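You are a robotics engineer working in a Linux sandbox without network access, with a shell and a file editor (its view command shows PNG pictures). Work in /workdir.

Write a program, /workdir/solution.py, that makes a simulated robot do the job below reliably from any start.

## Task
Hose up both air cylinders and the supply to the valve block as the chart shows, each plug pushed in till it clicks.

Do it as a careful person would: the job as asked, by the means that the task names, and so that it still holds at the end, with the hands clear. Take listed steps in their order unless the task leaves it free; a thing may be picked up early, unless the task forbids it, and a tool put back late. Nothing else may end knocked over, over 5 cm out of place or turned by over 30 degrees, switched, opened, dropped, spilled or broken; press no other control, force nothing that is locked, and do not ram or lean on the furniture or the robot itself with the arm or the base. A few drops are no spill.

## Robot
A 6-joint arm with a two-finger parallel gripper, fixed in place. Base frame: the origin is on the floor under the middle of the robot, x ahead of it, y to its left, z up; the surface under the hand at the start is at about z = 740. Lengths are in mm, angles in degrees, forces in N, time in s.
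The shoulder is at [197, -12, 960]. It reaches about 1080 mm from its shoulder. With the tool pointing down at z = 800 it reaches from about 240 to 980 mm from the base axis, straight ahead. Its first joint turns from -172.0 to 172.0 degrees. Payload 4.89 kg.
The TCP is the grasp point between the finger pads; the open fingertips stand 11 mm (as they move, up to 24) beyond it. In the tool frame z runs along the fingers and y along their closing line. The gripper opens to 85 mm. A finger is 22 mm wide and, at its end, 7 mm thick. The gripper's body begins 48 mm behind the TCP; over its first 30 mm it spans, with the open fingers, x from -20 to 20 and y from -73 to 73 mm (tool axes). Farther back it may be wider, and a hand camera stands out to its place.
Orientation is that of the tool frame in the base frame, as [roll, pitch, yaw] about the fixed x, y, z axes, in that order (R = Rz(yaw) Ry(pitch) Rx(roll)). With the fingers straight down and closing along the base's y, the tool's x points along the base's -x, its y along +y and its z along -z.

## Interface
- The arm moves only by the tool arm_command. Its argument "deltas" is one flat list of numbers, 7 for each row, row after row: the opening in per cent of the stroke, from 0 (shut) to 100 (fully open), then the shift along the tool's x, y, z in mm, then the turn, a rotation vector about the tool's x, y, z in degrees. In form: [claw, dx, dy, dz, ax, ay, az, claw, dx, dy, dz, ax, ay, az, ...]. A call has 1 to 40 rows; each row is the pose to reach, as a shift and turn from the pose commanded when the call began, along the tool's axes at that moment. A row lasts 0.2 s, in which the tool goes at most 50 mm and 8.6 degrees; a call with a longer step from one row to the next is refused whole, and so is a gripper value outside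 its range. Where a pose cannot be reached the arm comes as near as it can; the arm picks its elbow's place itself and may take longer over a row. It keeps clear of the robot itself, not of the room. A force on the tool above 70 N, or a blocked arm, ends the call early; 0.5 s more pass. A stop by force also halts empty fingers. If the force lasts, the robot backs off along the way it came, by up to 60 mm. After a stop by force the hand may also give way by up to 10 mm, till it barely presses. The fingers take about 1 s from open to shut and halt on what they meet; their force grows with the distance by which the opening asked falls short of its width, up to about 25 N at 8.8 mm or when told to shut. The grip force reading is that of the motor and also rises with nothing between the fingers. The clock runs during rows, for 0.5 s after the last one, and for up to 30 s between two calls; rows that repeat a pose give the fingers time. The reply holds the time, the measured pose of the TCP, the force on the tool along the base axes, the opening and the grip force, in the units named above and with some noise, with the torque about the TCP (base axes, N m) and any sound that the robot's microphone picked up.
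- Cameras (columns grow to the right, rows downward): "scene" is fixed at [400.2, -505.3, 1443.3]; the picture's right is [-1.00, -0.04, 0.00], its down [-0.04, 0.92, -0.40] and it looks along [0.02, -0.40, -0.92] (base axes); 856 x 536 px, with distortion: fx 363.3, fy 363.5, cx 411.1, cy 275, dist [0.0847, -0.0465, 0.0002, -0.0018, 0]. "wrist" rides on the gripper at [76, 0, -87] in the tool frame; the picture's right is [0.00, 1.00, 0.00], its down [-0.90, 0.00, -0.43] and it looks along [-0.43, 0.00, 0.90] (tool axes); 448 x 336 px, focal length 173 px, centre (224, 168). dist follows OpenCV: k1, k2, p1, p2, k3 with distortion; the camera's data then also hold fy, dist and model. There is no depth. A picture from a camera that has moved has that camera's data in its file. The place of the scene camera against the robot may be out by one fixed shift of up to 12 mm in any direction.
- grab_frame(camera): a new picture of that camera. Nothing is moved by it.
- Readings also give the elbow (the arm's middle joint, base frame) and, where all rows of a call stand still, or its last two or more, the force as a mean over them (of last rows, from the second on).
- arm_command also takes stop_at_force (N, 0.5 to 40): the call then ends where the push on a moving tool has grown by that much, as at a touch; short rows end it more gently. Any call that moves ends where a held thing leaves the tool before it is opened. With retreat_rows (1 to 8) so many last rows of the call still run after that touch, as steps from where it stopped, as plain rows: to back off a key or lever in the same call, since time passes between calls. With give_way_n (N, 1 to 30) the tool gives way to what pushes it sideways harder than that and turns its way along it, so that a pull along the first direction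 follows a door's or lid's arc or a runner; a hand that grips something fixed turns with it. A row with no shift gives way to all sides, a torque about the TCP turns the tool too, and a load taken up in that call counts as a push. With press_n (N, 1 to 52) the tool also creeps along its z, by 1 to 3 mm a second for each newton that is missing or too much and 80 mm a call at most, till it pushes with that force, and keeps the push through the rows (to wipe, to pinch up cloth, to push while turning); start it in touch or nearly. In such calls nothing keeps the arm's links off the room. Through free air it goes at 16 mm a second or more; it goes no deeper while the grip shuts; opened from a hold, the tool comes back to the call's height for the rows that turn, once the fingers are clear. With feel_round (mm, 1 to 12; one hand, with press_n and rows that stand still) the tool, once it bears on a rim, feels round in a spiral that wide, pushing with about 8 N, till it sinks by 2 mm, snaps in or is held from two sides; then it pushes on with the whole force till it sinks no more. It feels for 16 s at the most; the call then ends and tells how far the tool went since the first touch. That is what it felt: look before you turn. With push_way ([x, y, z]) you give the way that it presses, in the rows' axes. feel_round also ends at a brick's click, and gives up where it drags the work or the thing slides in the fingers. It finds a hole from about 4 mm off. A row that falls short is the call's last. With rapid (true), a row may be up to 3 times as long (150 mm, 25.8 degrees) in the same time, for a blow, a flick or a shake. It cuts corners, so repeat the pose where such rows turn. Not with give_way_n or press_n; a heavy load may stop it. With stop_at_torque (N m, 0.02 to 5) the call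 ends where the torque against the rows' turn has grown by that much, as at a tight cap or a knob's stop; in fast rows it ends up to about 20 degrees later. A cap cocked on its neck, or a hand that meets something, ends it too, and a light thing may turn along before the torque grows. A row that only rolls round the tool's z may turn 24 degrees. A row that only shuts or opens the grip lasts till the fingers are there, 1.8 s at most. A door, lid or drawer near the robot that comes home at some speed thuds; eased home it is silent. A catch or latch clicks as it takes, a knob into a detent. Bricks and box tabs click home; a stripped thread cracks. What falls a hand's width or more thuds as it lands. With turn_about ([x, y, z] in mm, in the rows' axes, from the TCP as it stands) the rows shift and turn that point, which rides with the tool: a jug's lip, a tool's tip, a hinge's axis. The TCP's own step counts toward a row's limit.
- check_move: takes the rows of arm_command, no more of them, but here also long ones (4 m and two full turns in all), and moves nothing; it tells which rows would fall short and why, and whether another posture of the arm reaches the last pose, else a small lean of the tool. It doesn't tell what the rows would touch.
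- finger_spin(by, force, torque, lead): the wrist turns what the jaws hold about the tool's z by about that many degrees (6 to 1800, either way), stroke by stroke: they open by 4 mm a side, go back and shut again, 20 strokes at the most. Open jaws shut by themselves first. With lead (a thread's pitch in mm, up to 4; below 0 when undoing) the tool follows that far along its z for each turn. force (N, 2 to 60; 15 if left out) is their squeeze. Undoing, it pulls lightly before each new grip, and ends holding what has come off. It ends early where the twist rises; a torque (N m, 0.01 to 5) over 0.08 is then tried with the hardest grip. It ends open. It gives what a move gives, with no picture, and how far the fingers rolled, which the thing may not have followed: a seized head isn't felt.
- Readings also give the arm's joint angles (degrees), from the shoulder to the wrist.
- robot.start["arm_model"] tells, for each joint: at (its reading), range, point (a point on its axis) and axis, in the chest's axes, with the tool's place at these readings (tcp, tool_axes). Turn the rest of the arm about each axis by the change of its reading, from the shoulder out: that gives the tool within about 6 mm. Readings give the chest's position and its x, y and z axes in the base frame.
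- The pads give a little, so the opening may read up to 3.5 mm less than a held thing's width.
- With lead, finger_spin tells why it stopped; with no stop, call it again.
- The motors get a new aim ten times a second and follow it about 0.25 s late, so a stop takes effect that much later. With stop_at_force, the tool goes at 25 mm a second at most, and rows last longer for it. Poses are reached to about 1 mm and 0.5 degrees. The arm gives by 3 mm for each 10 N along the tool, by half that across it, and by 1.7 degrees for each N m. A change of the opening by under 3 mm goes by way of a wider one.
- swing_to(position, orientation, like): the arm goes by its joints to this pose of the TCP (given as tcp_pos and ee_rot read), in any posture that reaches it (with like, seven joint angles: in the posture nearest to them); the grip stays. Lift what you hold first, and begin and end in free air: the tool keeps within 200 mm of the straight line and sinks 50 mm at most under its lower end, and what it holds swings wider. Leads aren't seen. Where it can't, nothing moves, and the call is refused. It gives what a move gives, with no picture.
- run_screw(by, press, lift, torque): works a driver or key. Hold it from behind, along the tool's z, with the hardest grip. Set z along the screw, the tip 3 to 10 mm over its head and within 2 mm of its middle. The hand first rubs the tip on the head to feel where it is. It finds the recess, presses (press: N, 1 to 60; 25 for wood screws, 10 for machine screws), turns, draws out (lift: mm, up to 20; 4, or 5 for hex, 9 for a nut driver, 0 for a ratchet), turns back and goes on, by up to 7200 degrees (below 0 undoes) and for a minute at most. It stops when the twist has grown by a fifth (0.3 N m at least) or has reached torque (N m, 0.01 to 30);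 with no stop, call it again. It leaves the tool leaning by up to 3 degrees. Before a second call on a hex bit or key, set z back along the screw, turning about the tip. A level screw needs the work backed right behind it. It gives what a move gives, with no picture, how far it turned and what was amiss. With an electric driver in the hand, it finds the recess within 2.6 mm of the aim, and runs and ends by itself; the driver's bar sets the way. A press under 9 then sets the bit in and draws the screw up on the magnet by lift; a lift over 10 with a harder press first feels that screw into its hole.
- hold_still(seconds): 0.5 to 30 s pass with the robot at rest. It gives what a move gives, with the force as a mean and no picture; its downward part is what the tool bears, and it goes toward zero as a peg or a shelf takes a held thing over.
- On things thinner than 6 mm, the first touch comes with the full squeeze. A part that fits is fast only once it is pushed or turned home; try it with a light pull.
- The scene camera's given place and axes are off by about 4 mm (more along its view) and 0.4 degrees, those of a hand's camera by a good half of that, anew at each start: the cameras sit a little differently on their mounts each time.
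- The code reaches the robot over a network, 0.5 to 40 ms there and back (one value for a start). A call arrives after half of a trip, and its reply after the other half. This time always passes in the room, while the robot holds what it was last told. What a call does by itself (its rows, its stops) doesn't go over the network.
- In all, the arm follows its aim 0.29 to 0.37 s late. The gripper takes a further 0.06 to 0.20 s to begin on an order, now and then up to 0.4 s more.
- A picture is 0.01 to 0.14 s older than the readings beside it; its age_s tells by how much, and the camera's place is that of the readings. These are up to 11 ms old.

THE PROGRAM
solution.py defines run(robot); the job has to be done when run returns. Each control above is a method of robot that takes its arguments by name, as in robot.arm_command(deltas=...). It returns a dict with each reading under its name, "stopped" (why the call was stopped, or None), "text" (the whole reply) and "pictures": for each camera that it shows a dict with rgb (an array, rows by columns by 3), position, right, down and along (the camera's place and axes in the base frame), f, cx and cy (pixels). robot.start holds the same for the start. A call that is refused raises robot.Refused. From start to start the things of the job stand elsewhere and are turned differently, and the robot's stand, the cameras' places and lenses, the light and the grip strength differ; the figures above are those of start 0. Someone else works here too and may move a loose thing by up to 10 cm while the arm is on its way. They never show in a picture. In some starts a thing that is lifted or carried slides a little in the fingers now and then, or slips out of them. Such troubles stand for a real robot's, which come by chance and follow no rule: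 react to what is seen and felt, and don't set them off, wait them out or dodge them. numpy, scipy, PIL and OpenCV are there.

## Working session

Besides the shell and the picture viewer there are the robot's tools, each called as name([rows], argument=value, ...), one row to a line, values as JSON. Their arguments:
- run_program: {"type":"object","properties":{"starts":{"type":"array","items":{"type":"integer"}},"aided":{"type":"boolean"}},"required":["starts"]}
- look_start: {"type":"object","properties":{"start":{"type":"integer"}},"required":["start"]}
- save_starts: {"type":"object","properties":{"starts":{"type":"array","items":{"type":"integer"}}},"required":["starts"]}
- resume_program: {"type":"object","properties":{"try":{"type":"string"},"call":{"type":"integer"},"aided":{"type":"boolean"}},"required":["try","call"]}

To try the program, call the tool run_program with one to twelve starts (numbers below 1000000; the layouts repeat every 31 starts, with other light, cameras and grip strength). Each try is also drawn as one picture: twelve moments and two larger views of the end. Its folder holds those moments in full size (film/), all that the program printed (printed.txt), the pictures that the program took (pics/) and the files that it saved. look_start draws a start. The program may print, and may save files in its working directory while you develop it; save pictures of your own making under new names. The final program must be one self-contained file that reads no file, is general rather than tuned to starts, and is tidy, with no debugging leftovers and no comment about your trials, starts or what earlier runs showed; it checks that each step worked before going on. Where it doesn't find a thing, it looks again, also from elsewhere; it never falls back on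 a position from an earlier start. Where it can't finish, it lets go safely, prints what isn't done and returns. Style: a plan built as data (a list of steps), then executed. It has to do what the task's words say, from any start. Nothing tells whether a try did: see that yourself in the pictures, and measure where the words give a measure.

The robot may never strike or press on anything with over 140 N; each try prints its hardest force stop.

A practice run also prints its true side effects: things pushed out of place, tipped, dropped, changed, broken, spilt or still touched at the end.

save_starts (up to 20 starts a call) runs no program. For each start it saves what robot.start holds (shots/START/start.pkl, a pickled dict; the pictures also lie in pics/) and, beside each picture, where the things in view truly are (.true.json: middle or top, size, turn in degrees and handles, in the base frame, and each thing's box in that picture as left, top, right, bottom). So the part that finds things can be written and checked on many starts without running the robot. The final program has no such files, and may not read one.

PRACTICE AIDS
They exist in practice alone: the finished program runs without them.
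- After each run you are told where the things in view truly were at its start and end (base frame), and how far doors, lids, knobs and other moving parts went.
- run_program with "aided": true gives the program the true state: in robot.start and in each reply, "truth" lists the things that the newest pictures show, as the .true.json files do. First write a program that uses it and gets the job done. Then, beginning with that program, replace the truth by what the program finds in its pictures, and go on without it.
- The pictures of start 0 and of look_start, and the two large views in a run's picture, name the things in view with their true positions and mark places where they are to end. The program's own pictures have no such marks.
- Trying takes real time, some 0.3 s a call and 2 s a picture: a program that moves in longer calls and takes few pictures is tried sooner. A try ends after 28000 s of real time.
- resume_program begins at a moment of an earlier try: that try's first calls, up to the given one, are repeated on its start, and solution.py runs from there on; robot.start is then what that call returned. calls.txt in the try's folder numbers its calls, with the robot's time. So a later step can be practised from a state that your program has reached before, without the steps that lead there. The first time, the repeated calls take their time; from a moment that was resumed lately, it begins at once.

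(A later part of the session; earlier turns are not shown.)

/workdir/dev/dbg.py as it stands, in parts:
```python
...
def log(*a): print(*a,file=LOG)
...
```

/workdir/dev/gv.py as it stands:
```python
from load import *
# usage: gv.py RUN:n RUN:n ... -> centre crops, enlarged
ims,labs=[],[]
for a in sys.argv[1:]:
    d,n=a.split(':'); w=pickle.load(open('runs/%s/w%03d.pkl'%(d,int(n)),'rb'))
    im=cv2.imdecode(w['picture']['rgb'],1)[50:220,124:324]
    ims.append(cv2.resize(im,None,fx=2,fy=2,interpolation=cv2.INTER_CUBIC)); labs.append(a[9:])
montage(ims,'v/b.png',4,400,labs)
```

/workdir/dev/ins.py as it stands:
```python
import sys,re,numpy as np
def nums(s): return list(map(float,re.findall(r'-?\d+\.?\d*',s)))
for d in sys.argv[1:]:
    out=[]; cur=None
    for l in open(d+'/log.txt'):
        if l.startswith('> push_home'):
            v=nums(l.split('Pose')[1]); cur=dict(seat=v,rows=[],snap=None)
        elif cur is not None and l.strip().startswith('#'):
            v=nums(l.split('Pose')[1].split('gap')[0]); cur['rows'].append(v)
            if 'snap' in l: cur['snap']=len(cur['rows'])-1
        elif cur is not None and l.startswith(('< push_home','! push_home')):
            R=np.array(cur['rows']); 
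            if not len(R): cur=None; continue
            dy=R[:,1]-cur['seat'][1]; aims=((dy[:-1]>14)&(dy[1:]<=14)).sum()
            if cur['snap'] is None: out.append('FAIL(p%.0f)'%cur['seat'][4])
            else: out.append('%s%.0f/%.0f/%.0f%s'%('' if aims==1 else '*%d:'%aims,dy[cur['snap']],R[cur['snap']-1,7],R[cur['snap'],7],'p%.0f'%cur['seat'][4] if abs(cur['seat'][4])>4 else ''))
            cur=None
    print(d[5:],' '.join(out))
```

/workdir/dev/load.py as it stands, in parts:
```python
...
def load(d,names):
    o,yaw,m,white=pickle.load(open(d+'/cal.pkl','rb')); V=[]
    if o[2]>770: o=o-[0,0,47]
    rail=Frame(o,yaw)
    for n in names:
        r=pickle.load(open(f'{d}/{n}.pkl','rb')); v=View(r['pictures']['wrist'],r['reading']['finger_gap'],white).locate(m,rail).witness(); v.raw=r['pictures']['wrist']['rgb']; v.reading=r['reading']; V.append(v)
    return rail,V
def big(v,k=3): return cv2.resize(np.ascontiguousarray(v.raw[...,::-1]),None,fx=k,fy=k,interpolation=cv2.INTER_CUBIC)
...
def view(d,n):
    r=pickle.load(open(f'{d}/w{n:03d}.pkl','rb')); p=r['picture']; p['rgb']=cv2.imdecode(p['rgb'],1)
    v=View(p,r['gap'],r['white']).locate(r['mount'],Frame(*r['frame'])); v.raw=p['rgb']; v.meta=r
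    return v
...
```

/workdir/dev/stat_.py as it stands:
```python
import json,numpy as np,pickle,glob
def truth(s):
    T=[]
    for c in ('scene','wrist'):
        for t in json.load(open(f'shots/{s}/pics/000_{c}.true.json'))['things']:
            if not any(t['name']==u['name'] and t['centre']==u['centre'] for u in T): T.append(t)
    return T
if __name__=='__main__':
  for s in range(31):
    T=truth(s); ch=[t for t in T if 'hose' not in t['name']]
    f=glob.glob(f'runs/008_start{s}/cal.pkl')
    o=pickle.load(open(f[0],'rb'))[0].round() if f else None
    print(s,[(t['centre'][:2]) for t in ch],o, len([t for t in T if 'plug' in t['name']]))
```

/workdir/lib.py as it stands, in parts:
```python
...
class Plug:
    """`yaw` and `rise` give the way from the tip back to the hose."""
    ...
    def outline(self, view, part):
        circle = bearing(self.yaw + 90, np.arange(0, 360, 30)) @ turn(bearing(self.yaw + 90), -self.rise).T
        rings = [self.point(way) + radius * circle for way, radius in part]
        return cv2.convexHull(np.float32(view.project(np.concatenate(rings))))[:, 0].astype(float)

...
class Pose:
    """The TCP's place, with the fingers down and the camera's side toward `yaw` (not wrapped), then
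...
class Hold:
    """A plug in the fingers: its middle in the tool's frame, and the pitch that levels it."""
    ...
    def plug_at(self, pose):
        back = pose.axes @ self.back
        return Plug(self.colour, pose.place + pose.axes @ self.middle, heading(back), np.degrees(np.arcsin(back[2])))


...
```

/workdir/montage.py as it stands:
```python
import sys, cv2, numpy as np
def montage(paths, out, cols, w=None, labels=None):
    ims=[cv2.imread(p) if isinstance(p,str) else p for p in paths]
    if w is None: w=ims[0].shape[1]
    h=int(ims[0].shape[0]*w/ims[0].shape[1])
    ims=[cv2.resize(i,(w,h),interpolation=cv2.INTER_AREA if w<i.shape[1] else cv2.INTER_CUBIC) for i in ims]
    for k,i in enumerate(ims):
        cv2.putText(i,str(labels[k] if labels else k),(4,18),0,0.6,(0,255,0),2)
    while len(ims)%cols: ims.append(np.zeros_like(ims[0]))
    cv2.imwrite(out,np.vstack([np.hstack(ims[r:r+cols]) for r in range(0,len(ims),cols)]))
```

View /workdir/v/b.png

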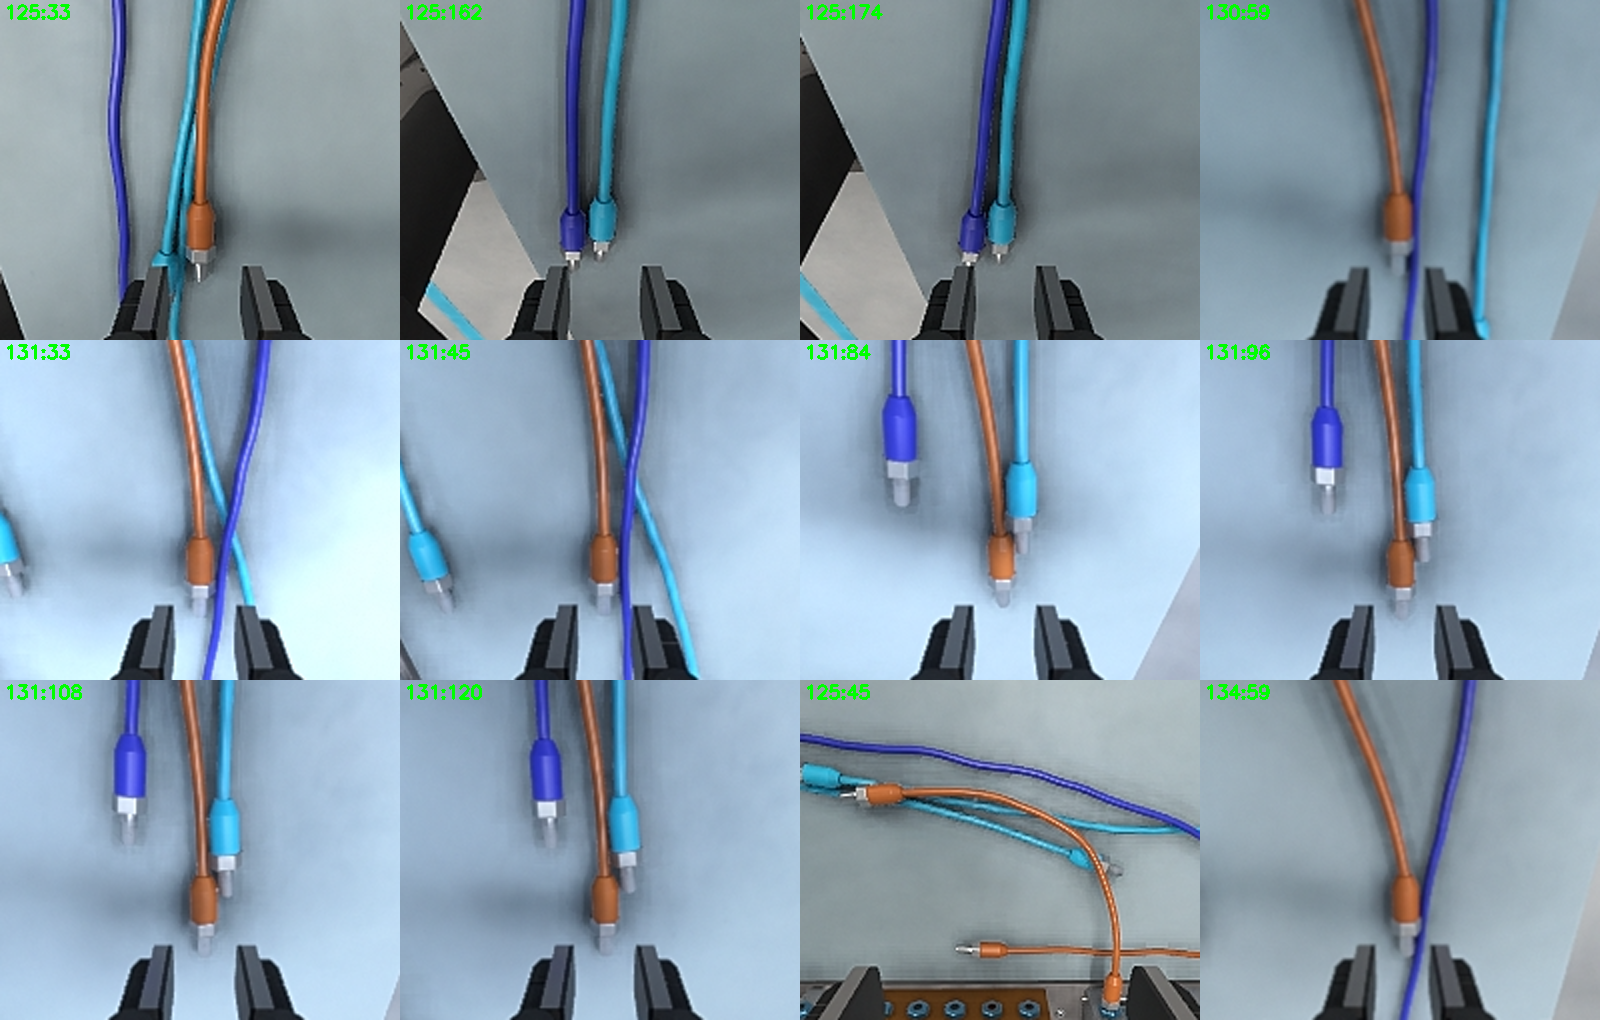

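```bash
cd /workdir && awk '/^= pick_first_end Pick\(Plug\(yellow/{c++} c>=1&&c<=2' runs/012_start134/log.txt | cut -c1-170 | grep -v -E '^(<|> (check|let|survey|look))' | head -120
```

```text
= pick_first_end Pick(Plug(yellow [-332.9  161.1    6.9] y355 r0.1 s0.97) cylinder B2 Grip(Pose[-313.7  159.2   27. ][-5.5 20.   0. ] gap 27 cost 31 shove 0) lane 180)
> take Grip(Pose[-313.8  159.1   27. ][-5.8 20.   0. ] gap 27 cost 26 shove 0) 15.0 [call 221]
    #222 t375 Pose[-308.2  158.3   42.9][-6.  19.8  0. ] F [ 0.4  1.1 -0.2] gap 27.2   
    #223 t377 Pose[-313.2  159.4   27.5][-5.5 20.3  0.3] F [-0.2  0.3  0.7] gap 27.2   {'stop_at_force': 6}
    #224 t378 Pose[-313.8  159.    26.7][-6.  19.8  0. ] F [ 0.3 -0.3 -0.5] gap 27.2   
    #225 t379 Pose[-313.8  159.    26.7][-6.  19.9 -0. ] F [ 0.  -0.2  0.1] gap 14.7   
> draw_out_and_lay Pick(Plug(yellow [-332.9  161.1    6.9] y355 r0.1 s0.97) cylinder B2 Grip(Pose[-313.8  159.1   27. ][-5.8 20.   0. ] gap 27 cost 26 shove 0) lane 180) 
    #226 t388 Pose[-302.6  158.1  221.9][-6.  19.9 -0. ] F [-1.  -0.5 -0.3] gap 14.7   {'stop_at_force': 7}
    #227 t396 Pose[-301.5  153.7  417.1][-6.  19.9 -0.1] F [ 0.7  0.1 -1.3] gap 14.7   {'stop_at_force': 7}
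    #228 t400 Pose[-296.2  147.1  479.3][-6.  19.9 -0.1] F [ 0.2 -0.4 -0.6] gap 14.7   {'stop_at_force': 7}
    #229 t405 Pose[ 76.9 181.5 480.2][ 0.  19.7 -0.4] F [-0.7 -0.4  0. ] gap 14.7   
    #230 t410 Pose[-153.3  179.7  343.2][-0.1 19.7  0.2] F [-0.3 -0.1 -0.7] gap 14.7   
    #231 t416 Pose[-288.6  180.5   91.3][-0.1 19.7  0.2] F [-0.5  0.7  0.3] gap 14.7   
    #232 t420 Pose[-238.6   81.7   88.7][89.8 19.8  0.4] F [-0.2 -0.8  1. ] gap 14.7   
    hold [-16.4   0.   26.4]
> push_home cylinder B2 0 [call 233]
    #234 t424 Pose[-237.6   69.6   69.3][90.3 19.7 -0.4] F [ 0.2 -0.2 -0.5] gap 14.7   
    #235 t425 Pose[-238.1   54.4   65.8][90.2 19.7  0.4] F [-0.1 -0.4  0.1] gap 14.7   
    #236 t426 Pose[-238.5   55.4   66.9][89.7 20.1  0. ] F [ 0.3 -0.6  0. ] gap 14.7   
    #237 t427 Pose[-237.6   55.3   65.6][90.2 19.3  0. ] F [0.8 0.5 0. ] gap 14.7   
    #238 t427 Pose[-237.8   55.2   66.7][90.2 20.1  0. ] F [ 0.4  0.4 -0.3] gap 14.7   
    #239 t430 Pose[-237.7   45.3   66.1][90.1 19.6  0. ] F [-0.4  7.4 -0. ] gap 14.7   
> press Pose[-238.    35.4   66.2][90.  19.8  0. ] [call 239]
    #240 t431 Pose[-237.9   44.9   65.2][90.2 19.3 -0.1] F [-0.1 17.4  0.8] gap 14.7   
    #241 t433 Pose[-237.2   42.5   63.4][89.8 18.6  0. ] F [-2.2 23.6 -3.4] gap 14.7   
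    #242 t434 Pose[-237.3   40.8   62.6][90.  18.2 -0.1] F [-0.5 29.3 -5.2] gap 14.7   
    #243 t438 Pose[-238.6   44.6   70. ][90.  21.5 -0.1] F [1.  0.5 0.3] gap 14.7   
    hold [-13.9   0.   25.4]
    #245 t439 Pose[-238.4   51.9   66.9][89.9 16.8 -0.1] F [-0.8 -0.5 -0.8] gap 14.7   
    #246 t441 Pose[-238.4   40.8   66. ][89.9 16.6 -0.1] F [-0.4  6.2  0.1] gap 14.7   
> press Pose[-238.    31.6   66.7][90.  16.8  0. ] [call 246]
    #247 t442 Pose[-238.1   40.5   65.7][89.8 16.2  0. ] F [-1.5 18.1  2.4] gap 14.7   
    #248 t444 Pose[-237.7   40.1   65. ][89.9 15.6 -0.1] F [-1.5 26.6  0.6] gap 14.7   
    #249 t447 Pose[-237.9   42.4   68. ][89.9 18.   0.1] F [-0.3  0.4  0.1] gap 14.7   
    hold [-13.9   0.   25.4]
    #251 t448 Pose[-238.3   53.3   68.1][89.8 19.9  0.4] F [ 0.1 -0.6 -0.3] gap 14.7   
    #252 t449 Pose[-238.    51.7   67.8][90.3 19.8 -0.4] F [-0.  -0.1 -0.4] gap 14.7   
    #253 t450 Pose[-238.6   53.    67. ][89.8 19.8  0.3] F [ 0.1  0.1 -0.2] gap 14.7   
    #254 t451 Pose[-237.5   52.7   67.8][89.8 19.8  0.2] F [-0.4 -0.4 -0.1] gap 14.7   
    #255 t453 Pose[-237.7   40.1   68.6][89.8 19.9  0.2] F [ 0.3  0.2 -0.2] gap 14.7   
> press Pose[-238.    32.7   67.7][90.  19.8  0. ] [call 255]
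    #256 t455 Pose[-237.1   35.6   69.5][90.  19.9 -0.2] F [1.1 3.2 3.9] gap 14.7   
    #257 t456 Pose[-236.9   33.3   69.8][90.  19.8 -0.2] F [1.3 7.1 5.2] gap 14.7   
    #258 t458 Pose[-236.7   31.8   67.4][89.8 19.2 -0.1] F [ 0.2 16.9  2.8] gap 14.7   
    #259 t459 Pose[-236.1   31.4   66.7][89.8 18.9 -0.1] F [ 0.3 24.6  1.6] gap 14.7   
    #260 t460 Pose[-237.1   31.7   67.2][89.9 19.2 -0.2] F [ 1.6  8.9 -2.1] gap 14.7   
    #261 t462 Pose[-237.7   33.2   67.7][89.8 19.7 -0.1] F [-0.  -0.1 -0.1] gap 14.7   
    #262 t463 Pose[-238.6   35.2   67.6][89.8 19.7 -0.1] F [ 0.4 -0.  -0.4] gap 14.7   
    #263 t464 Pose[-237.7   37.5   67.5][89.8 19.7 -0.1] F [-0.4  0.1 -0.4] gap 14.7   
    #264 t468 Pose[-237.2   52.2   67.7][90.3 19.7 -0.1] F [ 0.6 -0.3 -0.7] gap 14.7   
    hold [-15.5   0.   26. ]
    #266 t468 Pose[-238.    52.6   67.2][89.9 14.   0.1] F [ 0.1 -1.2 -0.4] gap 14.7   
    #267 t471 Pose[-239.2   40.    68. ][89.8 14.   0. ] F [ 0.2 -0.  -0.2] gap 14.7   
> press Pose[-238.    32.3   67.3][90.  13.8  0. ] [call 267]
    #268 t472 Pose[-238.7   35.5   68.5][89.8 14.   0. ] F [-0.8  0.5  0.7] gap 14.7   
    #269 t474 Pose[-240.    31.9   68.9][89.8 14.1  0. ] F [-1.1  2.1  2.1] gap 14.7   
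    #270 t475 Pose[-240.1   30.9   68.9][89.8 14.   0. ] F [-1.5  9.8  6.5] gap 14.7   
    #271 t476 Pose[-240.    30.6   68.2][89.6 13.5  0.1] F [-3.7 22.6  6. ] gap 14.7   
    #272 t478 Pose[-239.9   30.2   67.8][89.6 13.1  0.1] F [-4.5 31.5  5.3] gap 14.7   
    #273 t479 Pose[-239.8   30.4   67.7][89.7 13.4  0.1] F [-2.5 18.3  2.7] gap 14.7   
    #274 t481 Pose[-239.3   30.5   67.8][89.8 13.9  0. ] F [-1.7  4.   0.3] gap 14.7   
    #275 t482 Pose[-239.3   31.8   67.6][89.8 14.   0. ] F [ 0.  -0.1 -0.1] gap 14.7   
    #276 t483 Pose[-239.5   34.7   67.7][89.9 14.   0. ] F [-0.1 -0.1  0. ] gap 14.7   
    #277 t484 Pose[-239.6   36.1   67.4][89.9 14.   0. ] F [0.  0.1 0.1] gap 14.7   
    #278 t486 Pose[-239.    38.2   67.5][89.9 14.   0. ] F [-0.1  0.   0.1] gap 14.7   
    #279 t489 Pose[-238.8   53.2   67.1][89.9 14.   0. ] F [-0.4  0.6 -0.4] gap 14.7   
    hold [-16.4   0.   26.4]
    #281 t490 Pose[-236.1   55.5   66.6][90.3 19.7  0.3] F [ 0.2 -0.5 -0.4] gap 14.7   
    #282 t492 Pose[-236.1   42.4   65.7][90.3 19.7  0.3] F [ 0.3 -0.1 -0.3] gap 14.7   
> press Pose[-236.5   35.4   66.2][90.  19.8  0. ] [call 282]
    #283 t494 Pose[-235.4   38.7   66.5][90.3 19.7  0.3] F [ 0.3  0.1 -0.3] gap 14.7   
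    #284 t495 Pose[-235.2   34.5   66.4][90.3 19.7  0.3] F [ 0.1  0.1 -0.3] gap 14.7   
    #285 t497 Pose[-235.5   31.    66.4][90.3 19.6  0.3] F [-0.1  0.6 -0.7] gap 14.7   
    #286 t498 Pose[-236.4   31.9   66.5][90.3 19.7  0.3] F [-0.2  0.5 -0.5] gap 14.7   
    #287 t499 Pose[-235.8   34.1   67.3][90.3 19.7  0.3] F [ 0.4  0.2 -0.3] gap 14.7   
    #288 t500 Pose[-236.    35.6   67. ][90.3 19.7  0.3] F [-0.4 -0.1 -0.3] gap 14.7   
    #289 t502 Pose[-235.3   37.6   66.1][90.3 19.7  0.3] F [-0.   0.1 -0.5] gap 14.7   
    #290 t505 Pose[-236.7   55.5   66.4][89.7 19.6 -0.4] F [-0.3  0.2 -0.9] gap 14.7   
    hold [-16.2   0.   26.3]
    #292 t506 Pose[-239.8   55.7   66.4][90.2 20.  -0.1] F [-0.5 -0.3  0. ] gap 14.7   
    #293 t508 Pose[-239.7   43.1   66.5][90.2 20.  -0.1] F [ 0.1  0.4 -0.4] gap 14.7   
> press Pose[-239.5   35.2   66.2][90.  19.8  0. ] [call 293]
    #294 t510 Pose[-239.4   38.7   66.5][90.2 20.  -0.1] F [ 0.   0.1 -0.1] gap 14.7   
    #295 t511 Pose[-239.3   35.7   66.4][90.2 20.  -0.1] F [ 0.1 -0.1 -0. ] gap 14.7   
    #296 t513 Pose[-239.9   31.1   66.5][90.2 19.9 -0.1] F [-0.3  1.4 -0.5] gap 14.7   
    #297 t514 Pose[-239.9   32.5   66.2][90.2 20.  -0.1] F [-0.2 -0.  -0.1] gap 14.7   
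    #298 t515 Pose[-239.3   34.6   66.3][90.2 20.  -0.1] F [ 0.   0.2 -0.3] gap 14.7   
    #299 t516 Pose[-239.3   35.9   66.3][90.2 20.  -0.1] F [ 0.   0.  -0.1] gap 14.7   
    #300 t518 Pose[-239.7   39.2   66.3][90.2 20.  -0.1] F [-0.3 -0.3 -0.3] gap 14.7   
    #301 t521 Pose[-239.    53.8   66.6][90.3 19.7  0.3] F [-0.3 -1.3 -1.1] gap 14.7   
    hold [-16.    0.   26.2]
    #303 t522 Pose[-237.8   55.3   69.7][89.6 20.  -0.1] F [-1.  -0.3  0.1] gap 14.7   
    #304 t524 Pose[-238.8   43.4   69.3][89.6 20.  -0.1] F [ 0.2 -0.5 -0.4] gap 14.7   
> press Pose[-238.    34.9   69.2][90.  19.8  0. ] [call 304]
    #305 t526 Pose[-238.6   38.9   69.2][89.6 20.  -0.1] F [ 0.2 -0.3 -0.4] gap 14.7   
    #306 t527 Pose[-238.    34.5   69.4][89.6 20.  -0.1] F [ 0.   0.  -0.2] gap 14.7   
    #307 t529 Pose[-238.4   31.3   68.1][89.6 19.9 -0.1] F [-0.2  1.1 -0.3] gap 14.7   
    #308 t530 Pose[-237.9   33.2   68.3][89.6 20.  -0.1] F [ 0.2 -0.1 -0.3] gap 14.7   
    #309 t531 Pose[-237.8   34.6   68.1][89.6 20.  -0.1] F [-0.  -0.2 -0.4] gap 14.7   
    #310 t532 Pose[-238.3   37.5   68. ][89.6 20.  -0.1] F [ 0.  -0.2 -0.3] gap 14.7   
    #311 t536 Pose[-238.8   54.2   70.1][90.1 19.7  0.3] F [-0.2 -0.9  0. ] gap 14.7   
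    hold [-16.4   0.   26.4]
    #313 t537 Pose[-236.7   52.8   68.6][90.  10.7 -0.1] F [0.  0.7 0.2] gap 14.7   
    #314 t538 Pose[-238.4   52.5   67.6][90.  10.7 -0.1] F [-0.4  0.  -0.1] gap 14.7   
    #315 t540 Pose[-237.7   39.3   66.7][90.  10.7 -0.1] F [ 0.1  0.  -0.4] gap 14.7   
> press Pose[-238.    32.2   67.9][90.  10.8  0. ] [call 315]
    #316 t542 Pose[-238.3   35.6   68. ][90.  10.7 -0.1] F [0.4 0.8 0.7] gap 14.7   
    #317 t543 Pose[-237.9   31.9   69. ][90.  10.8 -0.1] F [0.4 1.3 1.9] gap 14.7   
    #318 t544 Pose[-238.    30.2   69.3][90.  10.8 -0. ] F [-0.5 10.   6. ] gap 14.7   
    #319 t546 Pose[-237.9   29.9   69.1][90.  10.4 -0.1] F [ 0.5 20.5  7.9] gap 14.7   
    #320 t547 Pose[-237.1   29.3   68.6][90.   9.9  0. ] F [-0.8 32.9  7.9] gap 14.7   
    #321 t548 Pose[-237.    29.4   68.5][90.  10.2 -0.1] F [ 0.2 20.7  5.8] gap 14.7   
    #322 t550 Pose[-237.2   29.7   68.2][90.1 10.7 -0.1] F [1.6 3.9 2.5] gap 14.7   
    #323 t551 Pose[-238.    32.    67.7][90.  10.8 -0.1] F [0.4 0.6 1.6] gap 14.7   
    #324 t552 Pose[-238.4   34.9   67.7][90.  10.7 -0.1] F [-0.   0.1 -0.2] gap 14.7   
    #325 t554 Pose[-237.8   36.9   67.6][90.  10.7 -0.1] F [-0.1 -0.  -0.5] gap 14.7   
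    #326 t557 Pose[-238.    52.    68.2][90.  10.7 -0.1] F [-0.1 -0.4 -0.2] gap 14.7   
    hold [-17.1   0.   26.6]
! push_home the plug did not go in pics 74-81
! plug_in the plug did not go in pics 70-81
```

```bash
cd /workdir && grep -n -B12 -A8 'bring_round the hose is caught' runs/012_start124/log.txt | cut -c1-250; python3 dev/ins.py runs/012_* | cut -c1-200 | head -100
```

```text
Traceback (most recent call last):
  File "/workdir/dev/ins.py", line 7, in <module>
    v=nums(l.split('Pose')[1]); cur=dict(seat=v,rows=[],snap=None)
           ~~~~~~~~~~~~~~~^^^
IndexError: list index out of range
```

```bash
cd /workdir && cat > dev/ins2.py <<'E'
import glob,re,sys
rows=[]
for d in sys.argv[1:]:
    L=open(d+'/log.txt').read().split('\n')
    cur=None
    for l in L:
        if l.startswith('> take'):
            m=re.search(r'Pose\[(.*?)\]\[(.*?)\] gap (\d+) cost (\d+) shove (\d+)',l)
            p=list(map(float,m[1].split())); a=list(map(float,m[2].split())); take=(p,a,int(m[5]))
        if l.startswith('> draw_out'): kind='first '+re.search(r'Plug\((\w+)',l)[1]
        if l.startswith('> bring_round'): kind='second '+re.search(r'Plug\((\w+)',l)[1]
        if l.startswith('> push_home'): cur=dict(d=d[5:],kind=kind,take=take,port=l[12:].split('[')[0],n=1,ok=False); rows.append(cur)
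        if cur and l.startswith('> check_hold'): cur['n']+=1
        if cur and l.startswith('< press True'): cur['ok']=True; cur=None
        if cur and l.startswith('!'): cur=None
import collections
C=collections.defaultdict(list)
for r in rows:
    p,a,s=r['take']; C[(r['kind'].split()[0],a[1],abs(a[2]))].append('%d%s'%(r['n'],r['kind'].split()[1][0]+('' if r['ok'] else '!')+('h' if p[2]>29 else '')))
for k in sorted(C): print(k,len(C[k]),dict(collections.Counter(C[k])))
E
python3 dev/ins2.py runs/010_* runs/011_* runs/012_*; grep -n -B12 -A3 'the hose is caught' runs/012_start124/log.txt | cut -c1-250 | head -40
```

```text
328-> push_home valve B1 0 [call 404]
329-    #405 t718 Pose[34.8 50.7 66.2][90.1 -0.4  0.1] F [-0.8 -0.3 -0.5] gap 14.9   
330-    #406 t720 Pose[34.  37.3 64.2][90.2 -0.4  0.1] F [-0.3  0.5 -0.6] gap 14.9   
331-    #407 t722 Pose[34.4 28.8 62.1][90.1 -1.2 -0.3] F [ 2.6 14.1 -0.1] gap 14.9   
332-    #408 t726 Pose[33.9 32.4 65.1][90.1  0.2 -0.1] F [ 4.5 -0.7 -2.4] gap 14.9   
333-> check_hold [call 408]
334-< check_hold None pics 122-122
335-    hold [-6.  0. 17.]
336-    #410 t726 Pose[32.9 35.9 65.1][89.6 -2.9  0.4] F [ 0.1  0.4 -0.2] gap 14.9   
337-    #411 t727 Pose[33.8 35.6 64.2][90.1 -3.4  0.2] F [-0.9 -0.7 -0.7] gap 14.9   
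338-    #412 t730 Pose[34.3 32.8 62.8][90.1 -4.8  0.1] F [-2.  24.7  2.1] gap 14.9   
339-    #413 t733 Pose[34.  33.2 62.3][90.4 -3.5 -0.2] F [-0.  18.5 -0.6] gap 14.9   
340:! push_home the hose is caught pics 122-122
341:! plug_in the hose is caught pics 118-122
342-> let_go [call 413]
343-    #414 t742 Pose[-45.2 171.4 109.6][18.2  0.2 -1. ] F [-0.4 -0.8 -0.3] gap 14.9   {'stop_at_force': 6}
344-    #415 t748 Pose[-94.5 199.5  30.3][-5.8 -0.4 -0.8] F [-0.4 -0.1  0.7] gap 14.9 stopped in row 25: the force on the tool changed by as much as was asked; the commanded pose now lies on the row's line, as far along as the tool got ["stopped in rTraceback (most recent call last):
  File "/workdir/dev/ins2.py", line 10, in <module>
    if l.startswith('> draw_out'): kind='first '+re.search(r'Plug\((\w+)',l)[1]
                                                 ~~~~~~~~~~~~~~~~~~~~~~~~~~~^^^
TypeError: 'NoneType' object is not subscriptable
```

```bash
cd /workdir && python3 - <<'E'
s=open('dev/ins2.py').read()
s=s.replace("""        if l.startswith('> draw_out'): kind='first '+re.search(r'Plug\\((\\w+)',l)[1]
        if l.startswith('> bring_round'): kind='second '+re.search(r'Plug\\((\\w+)',l)[1]
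""","""        if l.startswith('> look_closely'): col=re.search(r'Plug\\((\\w+)',l)[1]
        if l.startswith('> draw_out'): kind='first '+col
        if l.startswith('> bring_round'): kind='second '+col
""").replace(" cost (\\d+) shove (\\d+)'"," cost (\\d+)'").replace("int(m[5])","0")
open('dev/ins2.py','w').write(s)
E
python3 dev/ins2.py runs/010_* runs/011_* runs/012_*; sed -n 312,328p runs/012_start124/log.txt | cut -c1-200; python3 dev/gv.py 012_start124:120 012_start124:121 012_start124:122 012_start134:73 012_start134:74 012_start134:76 012_start134:81 012_start134:13 >/dev/null; cat dev/hv.py
```

```text
('first', 0.0, 0.0) 48 {'1b!h': 1, '1y!': 7, '1b!': 7, '1r!': 1, '1bh': 1, '1y': 11, '1r': 5, '1b': 12, '2y': 1, '3y': 1, '2r': 1}
('first', 0.0, 12.0) 1 {'9b!': 1}
('first', 10.0, 0.0) 6 {'1b!': 1, '1y!': 1, '1b': 1, '2y': 1, '9y!': 1, '1r': 1}
('first', 10.0, 6.0) 2 {'1b!': 2}
('first', 20.0, 0.0) 4 {'1b': 1, '1y': 2, '9y!': 1}
('first', 20.0, 12.0) 1 {'1y!h': 1}
('first', 28.0, 0.0) 2 {'1r': 1, '1b': 1}
('second', 0.0, 0.0) 84 {'1b!': 25, '1b!h': 2, '1y!': 14, '1r!': 5, '1b': 14, '1y': 16, '2y!': 1, '1r': 6, '2b': 1}
('second', 0.0, 6.0) 1 {'1b!': 1}
('second', 10.0, 0.0) 2 {'1y!': 1, '1b!': 1}
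('second', 20.0, 0.0) 4 {'1y!': 4}
('second', 20.0, 12.0) 1 {'1bh': 1}
('second', 28.0, 0.0) 1 {'1y!': 1}
= pick_second_end Pick(Plug(yellow [-108.2  213.7    7.9] y-6 r-0.2 s0.98) valve B1 Grip(Pose[-97.  205.6  24.7][-5.5  0.   0. ] gap 20 cost 40 shove 7) lane None)
> look_closely Plug(yellow [-108.2  213.7    7.9] y-6 r-0.2 s0.98) Grip(Pose[-97.  205.6  24.7][-5.5  0.   0. ] gap 20 cost 40 shove 7) [call 390]
< look_closely Plug(yellow [-108.3  213.9    7.5] y-5 r0.0 s0.98) pics 118-120
> take Grip(Pose[-97.  205.8  24.7][-5.5  0.   0. ] gap 20 cost 41 shove 7) 15.0 [call 396]
    #397 t699 Pose[-94.6 211.2  51.3][-5.6 -0.3 -0.2] F [ 0.1 -0.5  0. ] gap 20.1   
    #398 t700 Pose[-96.4 212.9  49.6][-5.1  0.2 -0.1] F [ 0.  -0.1 -0.4] gap 20.1   
    #399 t702 Pose[-95.2 205.7  24.9][-5.6  0.2 -0.1] F [ 0.1  0.1 -0.3] gap 20.1   {'stop_at_force': 6}
    #400 t703 Pose[-96.5 206.1  24.6][-5.6 -0.4  0.3] F [-0.4 -0.3 -0.7] gap 20.1   
    #401 t704 Pose[-96.5 206.1  24.7][-5.6 -0.4  0.3] F [-0.1 -0.5  0.4] gap 14.9   
< take Pose[-96.5 206.1  24.6][-5.6 -0.4  0.3] 
> bring_round Plug(yellow [238.   10.6  47. ] y90 r0.0 s1.00) Pose[34.  23.4 64.1][90.  -0.4  0. ] [call 401]
    #402 t713 Pose[ 11.2 128.8 110. ][69.8 -0.4  0.2] F [0.1 0.2 0.3] gap 14.9   {'stop_at_force': 7}
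    #403 t715 Pose[ 33.4 110.  110.7][90.2 -0.4  0.1] F [-0.2 -0.  -0.7] gap 14.9   {'stop_at_force': 7}
> check_hold [call 403]
< check_hold None pics 121-121
    hold [-6.3  0.  17. ]
> push_home valve B1 0 [call 404]
from load import *
ims,labs=[],[]
for d in sys.argv[1:]:
    for f in sorted(glob.glob(d+'/w*.pkl')):
        r=pickle.load(open(f,'rb'))
        if r['hold']:
            v=view(d,int(f[-7:-4])); h=Hold(**r['hold']); pose=Pose(*r['pose']); p=h.plug_at(pose); k=3
            im=big(v,k)
            for part in (Plug.SLEEVE,Plug.NUT,((-25.,4.5),(-9.,4.5))):
                c=(p.outline(v,part)+.5)*k-.5; cv2.polylines(im,[np.int32(c*16)],True,(0,255,0),1,cv2.LINE_AA,4)
            ims.append(im[150*k:270*k,194*k:254*k]); labs.append(d.split('start')[1]+':'+f[-7:-4]+' p%.0f'%h.pitch)
montage(ims[:27],'v/b.png',9,180,labs[:27])
```

```bash
cd /workdir && cat > dev/hv2.py <<'E'
from load import *
ims,labs=[],[]
for a in sys.argv[1:]:
    d,n=a.split(':'); d='runs/'+d; n=int(n)
    v=view(d,n); r=v.meta; h=Hold(**r['hold']); pose=Pose(*r['pose']); p=h.plug_at(pose); k=4
    im=big(v,k)
    for part in (Plug.SLEEVE,Plug.NUT,((-25.,4.5),(-9.,4.5))):
        c=(p.outline(v,part)+.5)*k-.5; cv2.polylines(im,[np.int32(c*16)],True,(0,255,0),1,cv2.LINE_AA,4)
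    ims.append(im[120*k:270*k,199*k:249*k]); labs.append(a[9:]+' p%.0f'%h.pitch)
montage(ims,'v/b.png',8,200,labs)
E
python3 dev/hv2.py 012_start124:121 012_start124:122 012_start134:73 012_start134:74 012_start134:76 012_start134:81 012_start134:21 012_start125:77
```

```text
(no output)
```

View /workdir/v/b.png

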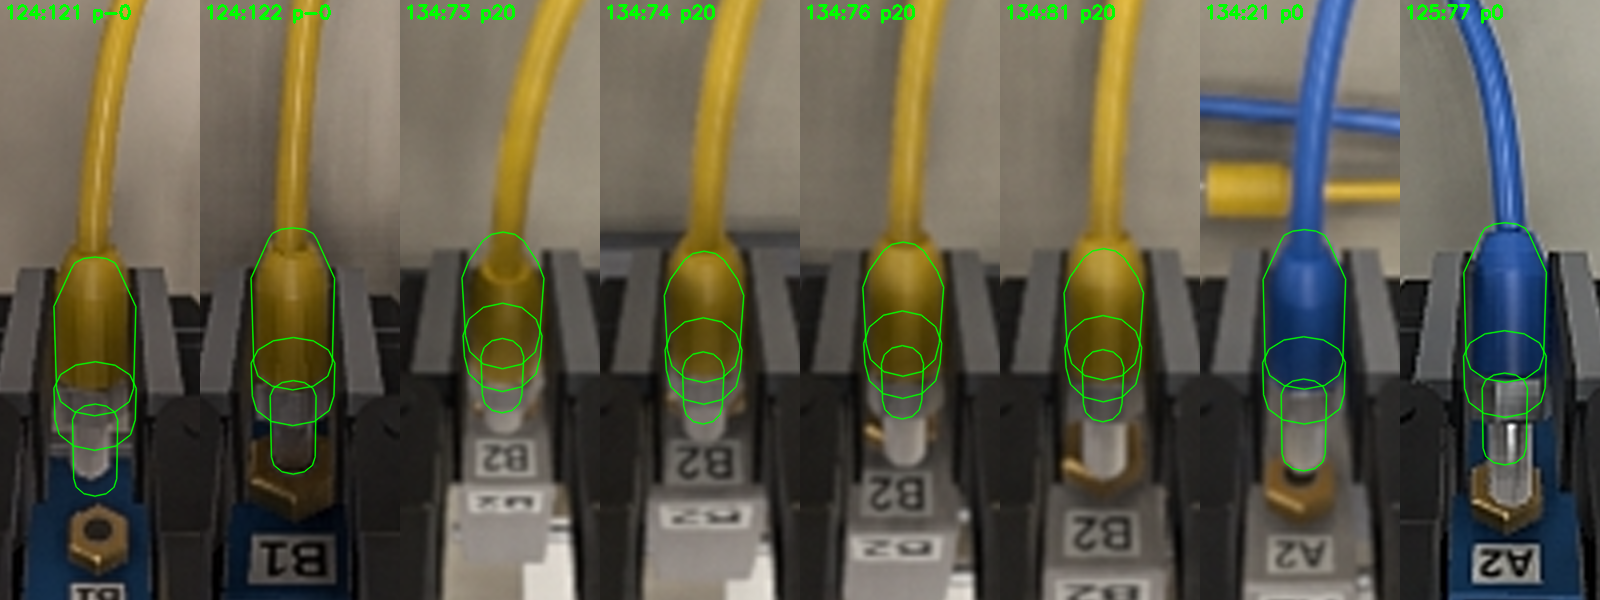

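```bash
cd /workdir && cat dev/ed.py && cat > dev/t9.py <<'E'
from load import *
R=pickle.load(open('dev/rails.pkl','rb'))
print(type(R), list(R.items())[:1] if isinstance(R,dict) else R[:1])
E
python3 dev/t9.py; grep -h '    frame' runs/012_*/log.txt | cut -c1-120; grep -c "robot's body" runs/012_*/log.txt; grep -h "out of reach" runs/012_*/log.txt | cut -c1-260 | head -30
```

```text
def sub(path, old, new, count=1):
    s=open(path).read(); assert old in s, (path, old[:60]); open(path,'w').write(s.replace(old,new,count))
def between(path, a, b, new):
    s=open(path).read(); i=s.index(a); j=s.index(b,i) if b else len(s); open(path,'w').write(s[:i]+new+s[j:])
<class 'dict'> [(0, array([ 500, -577,  740]))]
runs/012_start124/log.txt:0
runs/012_start125/log.txt:0
runs/012_start127/log.txt:0
runs/012_start128/log.txt:2
runs/012_start130/log.txt:0
runs/012_start131/log.txt:6
runs/012_start134/log.txt:0
runs/012_start135/log.txt:0
    #773 t1297 Pose[382.2 148.   89.5][159.    8.3  -3.6] F [ 1.2  1.  -0.3] gap 15.0  ['out of reach, approached as far as the arm can: row 10 (row 10: joint 3 at its end (1 is at the shoulder); short by 6.0 mm and 5.0 degrees)'] 
    #775 t1299 Pose[375.9 137.8  86.4][149.9   7.8  -8. ] F [ 0.7  0.5 -0.1] gap 15.0  ['out of reach, approached as far as the arm can: row 6 (row 6: joint 3 at its end (1 is at the shoulder); short by 6.0 mm and 4.0 degrees)'] 
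    #409 t723 Pose[-345.4  177.4  588. ][-3.9  0.2 -0.2] F [ 0.1 -0.5  0.1] gap 14.7  ["out of reach, approached as far as the arm can: row 37 (row 37: the arm would meet the robot's body; short by 8.0 mm and 0.0 degrees)"] {'stop_at_force': 7}
    #410 t724 Pose[-345.7  177.8  589.1][-3.9  0.2 -0.2] F [ 0.6 -0.2 -0.3] gap 14.7  ["out of reach, approached as far as the arm can: row 1 (row 1: the arm would meet the robot's body; short by 4.0 mm and 0.0 degrees)"] {'stop_at_force': 7}
    #651 t1070 Pose[-355.9  158.6  523.9][ 7.6 28.   0.4] F [ 0.1  0.2 -1. ] gap 14.7  ["out of reach, approached as far as the arm can: row 24 (row 24: the arm would meet the robot's body; short by 4.0 mm and 0.0 degrees)"] {'stop_at_force': 7}
    #652 t1071 Pose[-355.9  158.6  523.8][ 7.6 28.   0.4] F [ 0.7  0.1 -0.7] gap 14.7  ["out of reach, approached as far as the arm can: row 1 (row 1: the arm would meet the robot's body; short by 4.0 mm and 0.0 degrees)"] {'stop_at_force': 7}
    #653 t1072 Pose[-352.6  159.5  525.1][10.  27.8  0.3] F [-0.3  0.1 -0.4] gap 14.7  ["out of reach, approached as far as the arm can: row 4 (row 4: the arm would meet the robot's body; short by 5.0 mm and 3.0 degrees)"] 
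    #654 t1073 Pose[-350.3  159.4  524.9][10.5 27.9  0.3] F [-0.9  0.1  0.1] gap 14.7  ["out of reach, approached as far as the arm can: row 3 (row 3: the arm would meet the robot's body; short by 4.0 mm and 3.0 degrees)"] 
    #655 t1075 Pose[-350.3  159.4  524.9][10.5 27.9  0.3] F [ 0.3  0.1 -0.8] gap 14.7  ["out of reach, approached as far as the arm can: row 3 (row 3: the arm would meet the robot's body; short by 5.0 mm and 3.0 degrees)"] 
    #656 t1078 Pose[-469.7  136.3  366.8][10.8 28.   0. ] F [-0.3 -0.4 -0.3] gap 14.7  ["out of reach, approached as far as the arm can: row 16 (row 16: the arm would meet the robot's body; short by 21.0 mm and 0.0 degrees)"] 
```

```bash
cd /workdir && sed -n '/^= pick_first_end Pick(Plug(red/,/^> check_hold/p' runs/012_start131/log.txt | cut -c1-200; grep -h -A1 'find_ports' runs/012_*/log.txt | head -5; python3 - <<'E'
import pickle,glob
for d in sorted(glob.glob('runs/012_*')):
    r=pickle.load(open(d+'/w020.pkl','rb')); print(d,r['frame'])
R=pickle.load(open('dev/rails.pkl','rb')); print({k:tuple(v[:2]) for k,v in R.items()})
E
grep -h "robot's body" runs/0{0,1}*/log.txt | cut -c1-75 | head -60
```

```text
= pick_first_end Pick(Plug(red [-405.6  177.3    6.5] y7 r3.4 s0.98) supply P Grip(Pose[-383.3  180.2   27.1][ 7.2 28.   0. ] gap 27 cost 47 shove 0) lane 220)
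> look_closely Plug(red [-405.6  177.3    6.5] y7 r3.4 s0.98) Grip(Pose[-383.3  180.2   27.1][ 7.2 28.   0. ] gap 27 cost 47 shove 0) [call 638]
< look_closely Plug(red [-405.7  177.7    7.5] y8 r0.0 s0.99) pics 213-215
> take Grip(Pose[-383.5  180.6   27.1][ 7.6 28.   0. ] gap 27 cost 45 shove 0) 15.0 [call 644]
    #645 t1044 Pose[-374.5  181.    43.3][ 7.6 28.1 -0. ] F [-0.6  0.3  0. ] gap 27.7   
    #646 t1044 Pose[-375.1  181.4   41.5][ 7.6 28.1 -0. ] F [0.2 0.8 0.2] gap 27.7   
    #647 t1046 Pose[-383.3  181.    27.2][ 7.6 28.1 -0. ] F [-0.1 -0.1 -0.1] gap 27.7   {'stop_at_force': 6}
    #648 t1047 Pose[-383.3  181.1   27.3][ 8.1 28.1  0. ] F [-0.1 -0.1  0.2] gap 14.7   
< take Pose[-383.3  181.    27.2][ 7.6 28.1 -0. ] 
> draw_out_and_lay Pick(Plug(red [-405.6  177.3    6.5] y7 r3.4 s0.98) supply P Grip(Pose[-383.5  180.6   27.1][ 7.6 28.   0. ] gap 27 cost 45 shove 0) lane 220) Pose[360.   33.7  66.7][90.  28.1  0. 
    #649 t1056 Pose[-367.7  182.9  213. ][ 7.6 27.9  0.4] F [ 0.4  1.3 -0.3] gap 14.7   {'stop_at_force': 7}
    #650 t1065 Pose[-362.8  170.1  409.2][ 7.6 28.   0.4] F [ 0.8 -0.6 -0.6] gap 14.7   {'stop_at_force': 7}
    #651 t1070 Pose[-355.9  158.6  523.9][ 7.6 28.   0.4] F [ 0.1  0.2 -1. ] gap 14.7  ["out of reach, approached as far as the arm can: row 24 (row 24: the arm would meet the robot's body; short by 4
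    #652 t1071 Pose[-355.9  158.6  523.8][ 7.6 28.   0.4] F [ 0.7  0.1 -0.7] gap 14.7  ["out of reach, approached as far as the arm can: row 1 (row 1: the arm would meet the robot's body; short by 4.0
    #653 t1072 Pose[-352.6  159.5  525.1][10.  27.8  0.3] F [-0.3  0.1 -0.4] gap 14.7  ["out of reach, approached as far as the arm can: row 4 (row 4: the arm would meet the robot's body; short by 5.0
    #654 t1073 Pose[-350.3  159.4  524.9][10.5 27.9  0.3] F [-0.9  0.1  0.1] gap 14.7  ["out of reach, approached as far as the arm can: row 3 (row 3: the arm would meet the robot's body; short by 4.0
    #655 t1075 Pose[-350.3  159.4  524.9][10.5 27.9  0.3] F [ 0.3  0.1 -0.8] gap 14.7  ["out of reach, approached as far as the arm can: row 3 (row 3: the arm would meet the robot's body; short by 5.0
    #656 t1078 Pose[-469.7  136.3  366.8][10.8 28.   0. ] F [-0.3 -0.4 -0.3] gap 14.7  ["out of reach, approached as far as the arm can: row 16 (row 16: the arm would meet the robot's body; short by 2
    #657 t1085 Pose[-193.2  119.   275.5][37.  27.7 -0.1] F [-0.3  0.1 -0.4] gap 14.7   
    #658 t1092 Pose[ 83.8 100.8 184.1][63.3 28.1 -0.3] F [-0.6  0.7 -0.2] gap 14.7   
    #659 t1098 Pose[360.6  83.5  92.6][89.8 28.  -0.3] F [-0.2  0.2 -0.1] gap 14.7   
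> check_hold [call 659]
runs/012_start124 (array([ 499.26205723, -576.4115207 ,  739.72859012]), np.float64(-0.06869006934005056))
runs/012_start125 (array([ 500.67108437, -627.08320278,  740.43669613]), np.float64(0.043895577949512286))
runs/012_start127 (array([ 550.75140847, -576.85629024,  740.6332714 ]), np.float64(-0.03876291405631419))
runs/012_start128 (array([ 550.49528968, -576.65919533,  740.53271151]), np.float64(0.014828831874355016))
runs/012_start130 (array([ 450.19246794, -576.23963712,  740.02120871]), np.float64(-0.024481861213433126))
runs/012_start131 (array([ 450.28964986, -526.17517024,  740.43155761]), np.float64(0.006828990380390217))
runs/012_start134 (array([ 400.31753025, -577.6350348 ,  740.55860592]), np.float64(0.017586605426443705))
runs/012_start135 (array([ 599.82007435, -526.16796976,  740.31953607]), np.float64(-0.0019732875094497435))
{0: (np.int64(500), np.int64(-577)), 1: (np.int64(500), np.int64(-627)), 2: (np.int64(450), np.int64(-577)), 3: (np.int64(550), np.int64(-577)), 4: (np.int64(550), np.int64(-577)), 5: (np.int64(450), np.int64(-577)), 6: (np.int64(450), np.int64(-577)), 7: (np.int64(450), np.int64(-527)), 8: (np.int64(500), np.int64(-527)), 9: (np.int64(450), np.int64(-527)), 10: (np.int64(400), np.int64(-577)), 11: (np.int64(600), np.int64(-527)), 12: (np.int64(450), np.int64(-577)), 13: (np.int64(400), np.int64(-627)), 14: (np.int64(550), np.int64(-527)), 15: (np.int64(600), np.int64(-527)), 16: (np.int64(400), np.int64(-627)), 17: (np.int64(400), np.int64(-527)), 18: (np.int64(450), np.int64(-527)), 19: (np.int64(550), np.int64(-527)), 20: (np.int64(550), np.int64(-577)), 21: (np.int64(500), np.int64(-527)), 22: (np.int64(450), np.int64(-527)), 23: (np.int64(550), np.int64(-527)), 24: (np.int64(500), np.int64(-627)), 25: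 (np.int64(500), np.int64(-527)), 26: (np.int64(600), np.int64(-527)), 27: (np.int64(550), np.int64(-527)), 28: (np.int64(450), np.int64(-577)), 29: (np.int64(450), np.int64(-677)), 30: (np.int64(500), np.int64(-627))}
    #26 t34 Pose[-360.1  139.9  198. ][90.1 -0.   0.1] F [ 0.1  0.1 -0.6] g
    #61 t83 Pose[-360.5  140.1  198.1][89.7  0.2 -0. ] F [-0.  -0.3  0.1] g
    #112 t147 Pose[-358.   142.5  195.9][90.  -0.1 -0.1] F [-0.  -0.6  0.2]
    #144 t193 Pose[-314.7  183.3  214.7][90.2 -0.3 -0.1] F [-0.2 -0.3  0.3]
    #199 t264 Pose[-357.3  144.3  193.9][90.1  0.2  0.1] F [0.  0.8 0.2] ga
    #254 t331 Pose[-357.6  140.9  194.9][90.1  0.3 -0.1] F [ 0.2  0.2 -0.4]
    #288 t380 Pose[-319.8  175.3  205.4][90.4 -0.4 -0.4] F [-0.  -0.2 -0.6]
    #326 t432 Pose[-313.4  187.4  195. ][90.   0.2 -0.1] F [-0.4  0.7 -0.9]
    #386 t509 Pose[-359.7  140.8  196.9][90.1  0.2 -0.2] F [-0.  -0.2 -0.4]
    #455 t593 Pose[-359.7  141.2  196.6][90.   0.1  0.1] F [-1.1  1.   0.6]
    #495 t646 Pose[-324.2  169.2  219.3][90.   0.  -0.3] F [0.  1.1 0.1] ga
    #529 t692 Pose[-321.7  173.6  201.8][89.8 -0.1 -0.1] F [-0.8 -1.1  0.3]
    #583 t758 Pose[-358.2  142.9  195.8][90.   0.1  0. ] F [-0.2  0.4  0. ]
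    #593 t775 Pose[-306.   224.5  131. ][ 4.3 -0.2 -0.1] F [-0.1 -0.4  0.4]
    #595 t776 Pose[-305.9  224.2  131.1][ 4.3 -0.1  0. ] F [ 0.2  0.2 -0.9]
    #597 t777 Pose[-305.9  224.2  131.1][ 4.3 -0.1  0. ] F [0.3 0.4 0.2] ga
    #600 t779 Pose[-305.8  224.4  129.9][ 4.3 -0.1  0. ] F [ 0.7 -0.6 -0.4]
    #601 t780 Pose[-306.7  223.   130.1][ 4.3 -0.1  0. ] F [-0.9 -0.1 -0.6]
    #602 t780 Pose[-306.7  223.1  130.1][ 4.3 -0.1  0. ] F [ 0.7 -0.6 -0.5]
    #603 t781 Pose[-306.7  223.1  130.1][ 4.3 -0.1  0. ] F [-0.1 -0.3 -0.6]
    #604 t782 Pose[-306.7  223.1  130.1][ 4.3 -0.1  0. ] F [0.4 0.2 0.1] ga
    #605 t783 Pose[-306.7  223.1  130.1][ 4.3 -0.1  0. ] F [-0.  -0.8  0.3]
    #606 t784 Pose[-306.7  223.1  130.1][ 4.3 -0.1  0. ] F [ 0.4 -0.2 -0.1]
    #615 t796 Pose[-330.1  165.3  187. ][89.8  0.2 -0.2] F [-1.  -0.1  0.3]
    #627 t815 Pose[-341.8  158.   128.3][-0.1 -0.1 -0. ] F [-1.3 -0.6 -0.1]
    #669 t863 Pose[-357.2  143.4  191.7][90.   0.1  0. ] F [ 0.3 -0.2  0. ]
    #708 t914 Pose[-317.9  179.3  198.8][90.1 -0.1 -0.1] F [ 0.1 -0.1 -0.8]
    #742 t958 Pose[-313.6  186.7  203.6][90.2  0.2 -0.1] F [-0.8  0.3  0.6]
    #784 t1010 Pose[-315.8  183.5  187.9][89.9 -0.1  0. ] F [-0.2 -0.8  0.6
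    #854 t1093 Pose[-354.9  144.1  197.8][90.1 -0.2 -0.1] F [ 0.   1.7 -0.1
    #910 t1161 Pose[-356.7  141.2  194.9][90.4  0.3 -0. ] F [-0.4 -0.8  0.7
    #467 t744 Pose[-313.7  173.2  499.8][120.7  20.2   0.1] F [-0.4 -0.6 -0
    #26 t34 Pose[-361.2  140.1  198.1][90.4  0.2 -0.2] F [-0.4  0.4 -0.2] g
    #36 t53 Pose[-316.4  185.4  135.7][ 4.3 -0.3 -0. ] F [-0.3 -0.1 -0.3] g
    #38 t55 Pose[-397.    40.8  130.7][-3.9  0.2 -0.1] F [ 0.3 -0.3  0.9] g
    #42 t58 Pose[-388.7  106.2   69. ][-5.   0.3  0.4] F [ 0.1  0.7 -0.6] g
    #43 t58 Pose[-388.7  106.3   68. ][-5.   0.2  0.4] F [-0.1  0.4 -0.3] g
    #44 t59 Pose[-388.7  106.3   68. ][-5.   0.3  0.4] F [ 0.1  0.1 -0.5] g
    #45 t60 Pose[-388.7  106.3   68. ][-5.   0.2  0.4] F [ 0.2  0.2 -0.1] g
    #55 t74 Pose[-315.9  181.   198.7][89.8 -0.2 -0.1] F [-0.4 -0.3 -0.2] g
    #125 t171 Pose[-357.5  141.5  193.8][90.   0.2 -0.1] F [0.7 0.2 0.4] ga
    #154 t218 Pose[-313.5  185.8  213.2][90.1 -0.2 -0. ] F [ 0.4 -0.2 -0.1]
    #200 t287 Pose[-357.2  143.   194. ][90.2  0.   0.1] F [ 0.2  0.3 -0.9]
    #210 t305 Pose[-319.5  179.3  136.2][ 4.7 -0.3  0. ] F [-0.3 -0.6 -0.2]
    #212 t307 Pose[-396.8   40.   129.9][-3.4  0.2  0.1] F [-0.2  0.1  0.3]
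    #216 t310 Pose[-386.3  106.7   67. ][-4.6 -0.3 -0.1] F [-1.6 -0.7 -0.1]
    #217 t310 Pose[-386.2  106.7   66. ][-4.5 -0.3 -0.1] F [ 0.5  0.2 -0.3]
    #218 t311 Pose[-386.2  106.7   66. ][-4.5 -0.3 -0.1] F [0.3 0.4 0.7] ga
    #219 t312 Pose[-386.2  106.7   66. ][-4.5 -0.3 -0.1] F [ 0.   0.7 -0.5]
    #230 t327 Pose[-320.6  174.5  208.3][89.8  0.  -0. ] F [ 0.5 -0.2  0. ]
    #240 t346 Pose[-391.1   30.8  131.5][-2.6  0.  -0.1] F [ 1.  -0.1 -0.4]
    #242 t349 Pose[-391.9  133.   130.8][-3.6 -0.1  0.2] F [-0.2  0.3  0.3]
    #246 t351 Pose[-386.9  106.4   66.6][-4.6  0.   0. ] F [0.4 1.  0.5] ga
    #247 t352 Pose[-387.   106.4   66.7][-4.6  0.   0. ] F [0.7 0.6 0.6] ga
    #248 t353 Pose[-386.9  106.4   66.7][-4.6  0.   0. ] F [-0.3  0.  -0.1]
    #249 t354 Pose[-387.   106.4   66.7][-4.6  0.   0. ] F [ 0.1 -0.6  0. ]
    #259 t368 Pose[-316.5  180.7  204.3][89.6 -0.2  0. ] F [0.5 0.3 0. ] ga
    #269 t388 Pose[-391.4   29.9  129.1][-3.2 -0.5 -0.4] F [ 0.3 -0.   0.2]
    #271 t389 Pose[-394.4  132.   130.3][-4.1  0.1 -0.3] F [ 0.6  0.2 -0.3]
    #275 t392 Pose[-385.   106.5   65. ][-4.6  0.2  0.3] F [ 0.2  0.3 -0.5]
```

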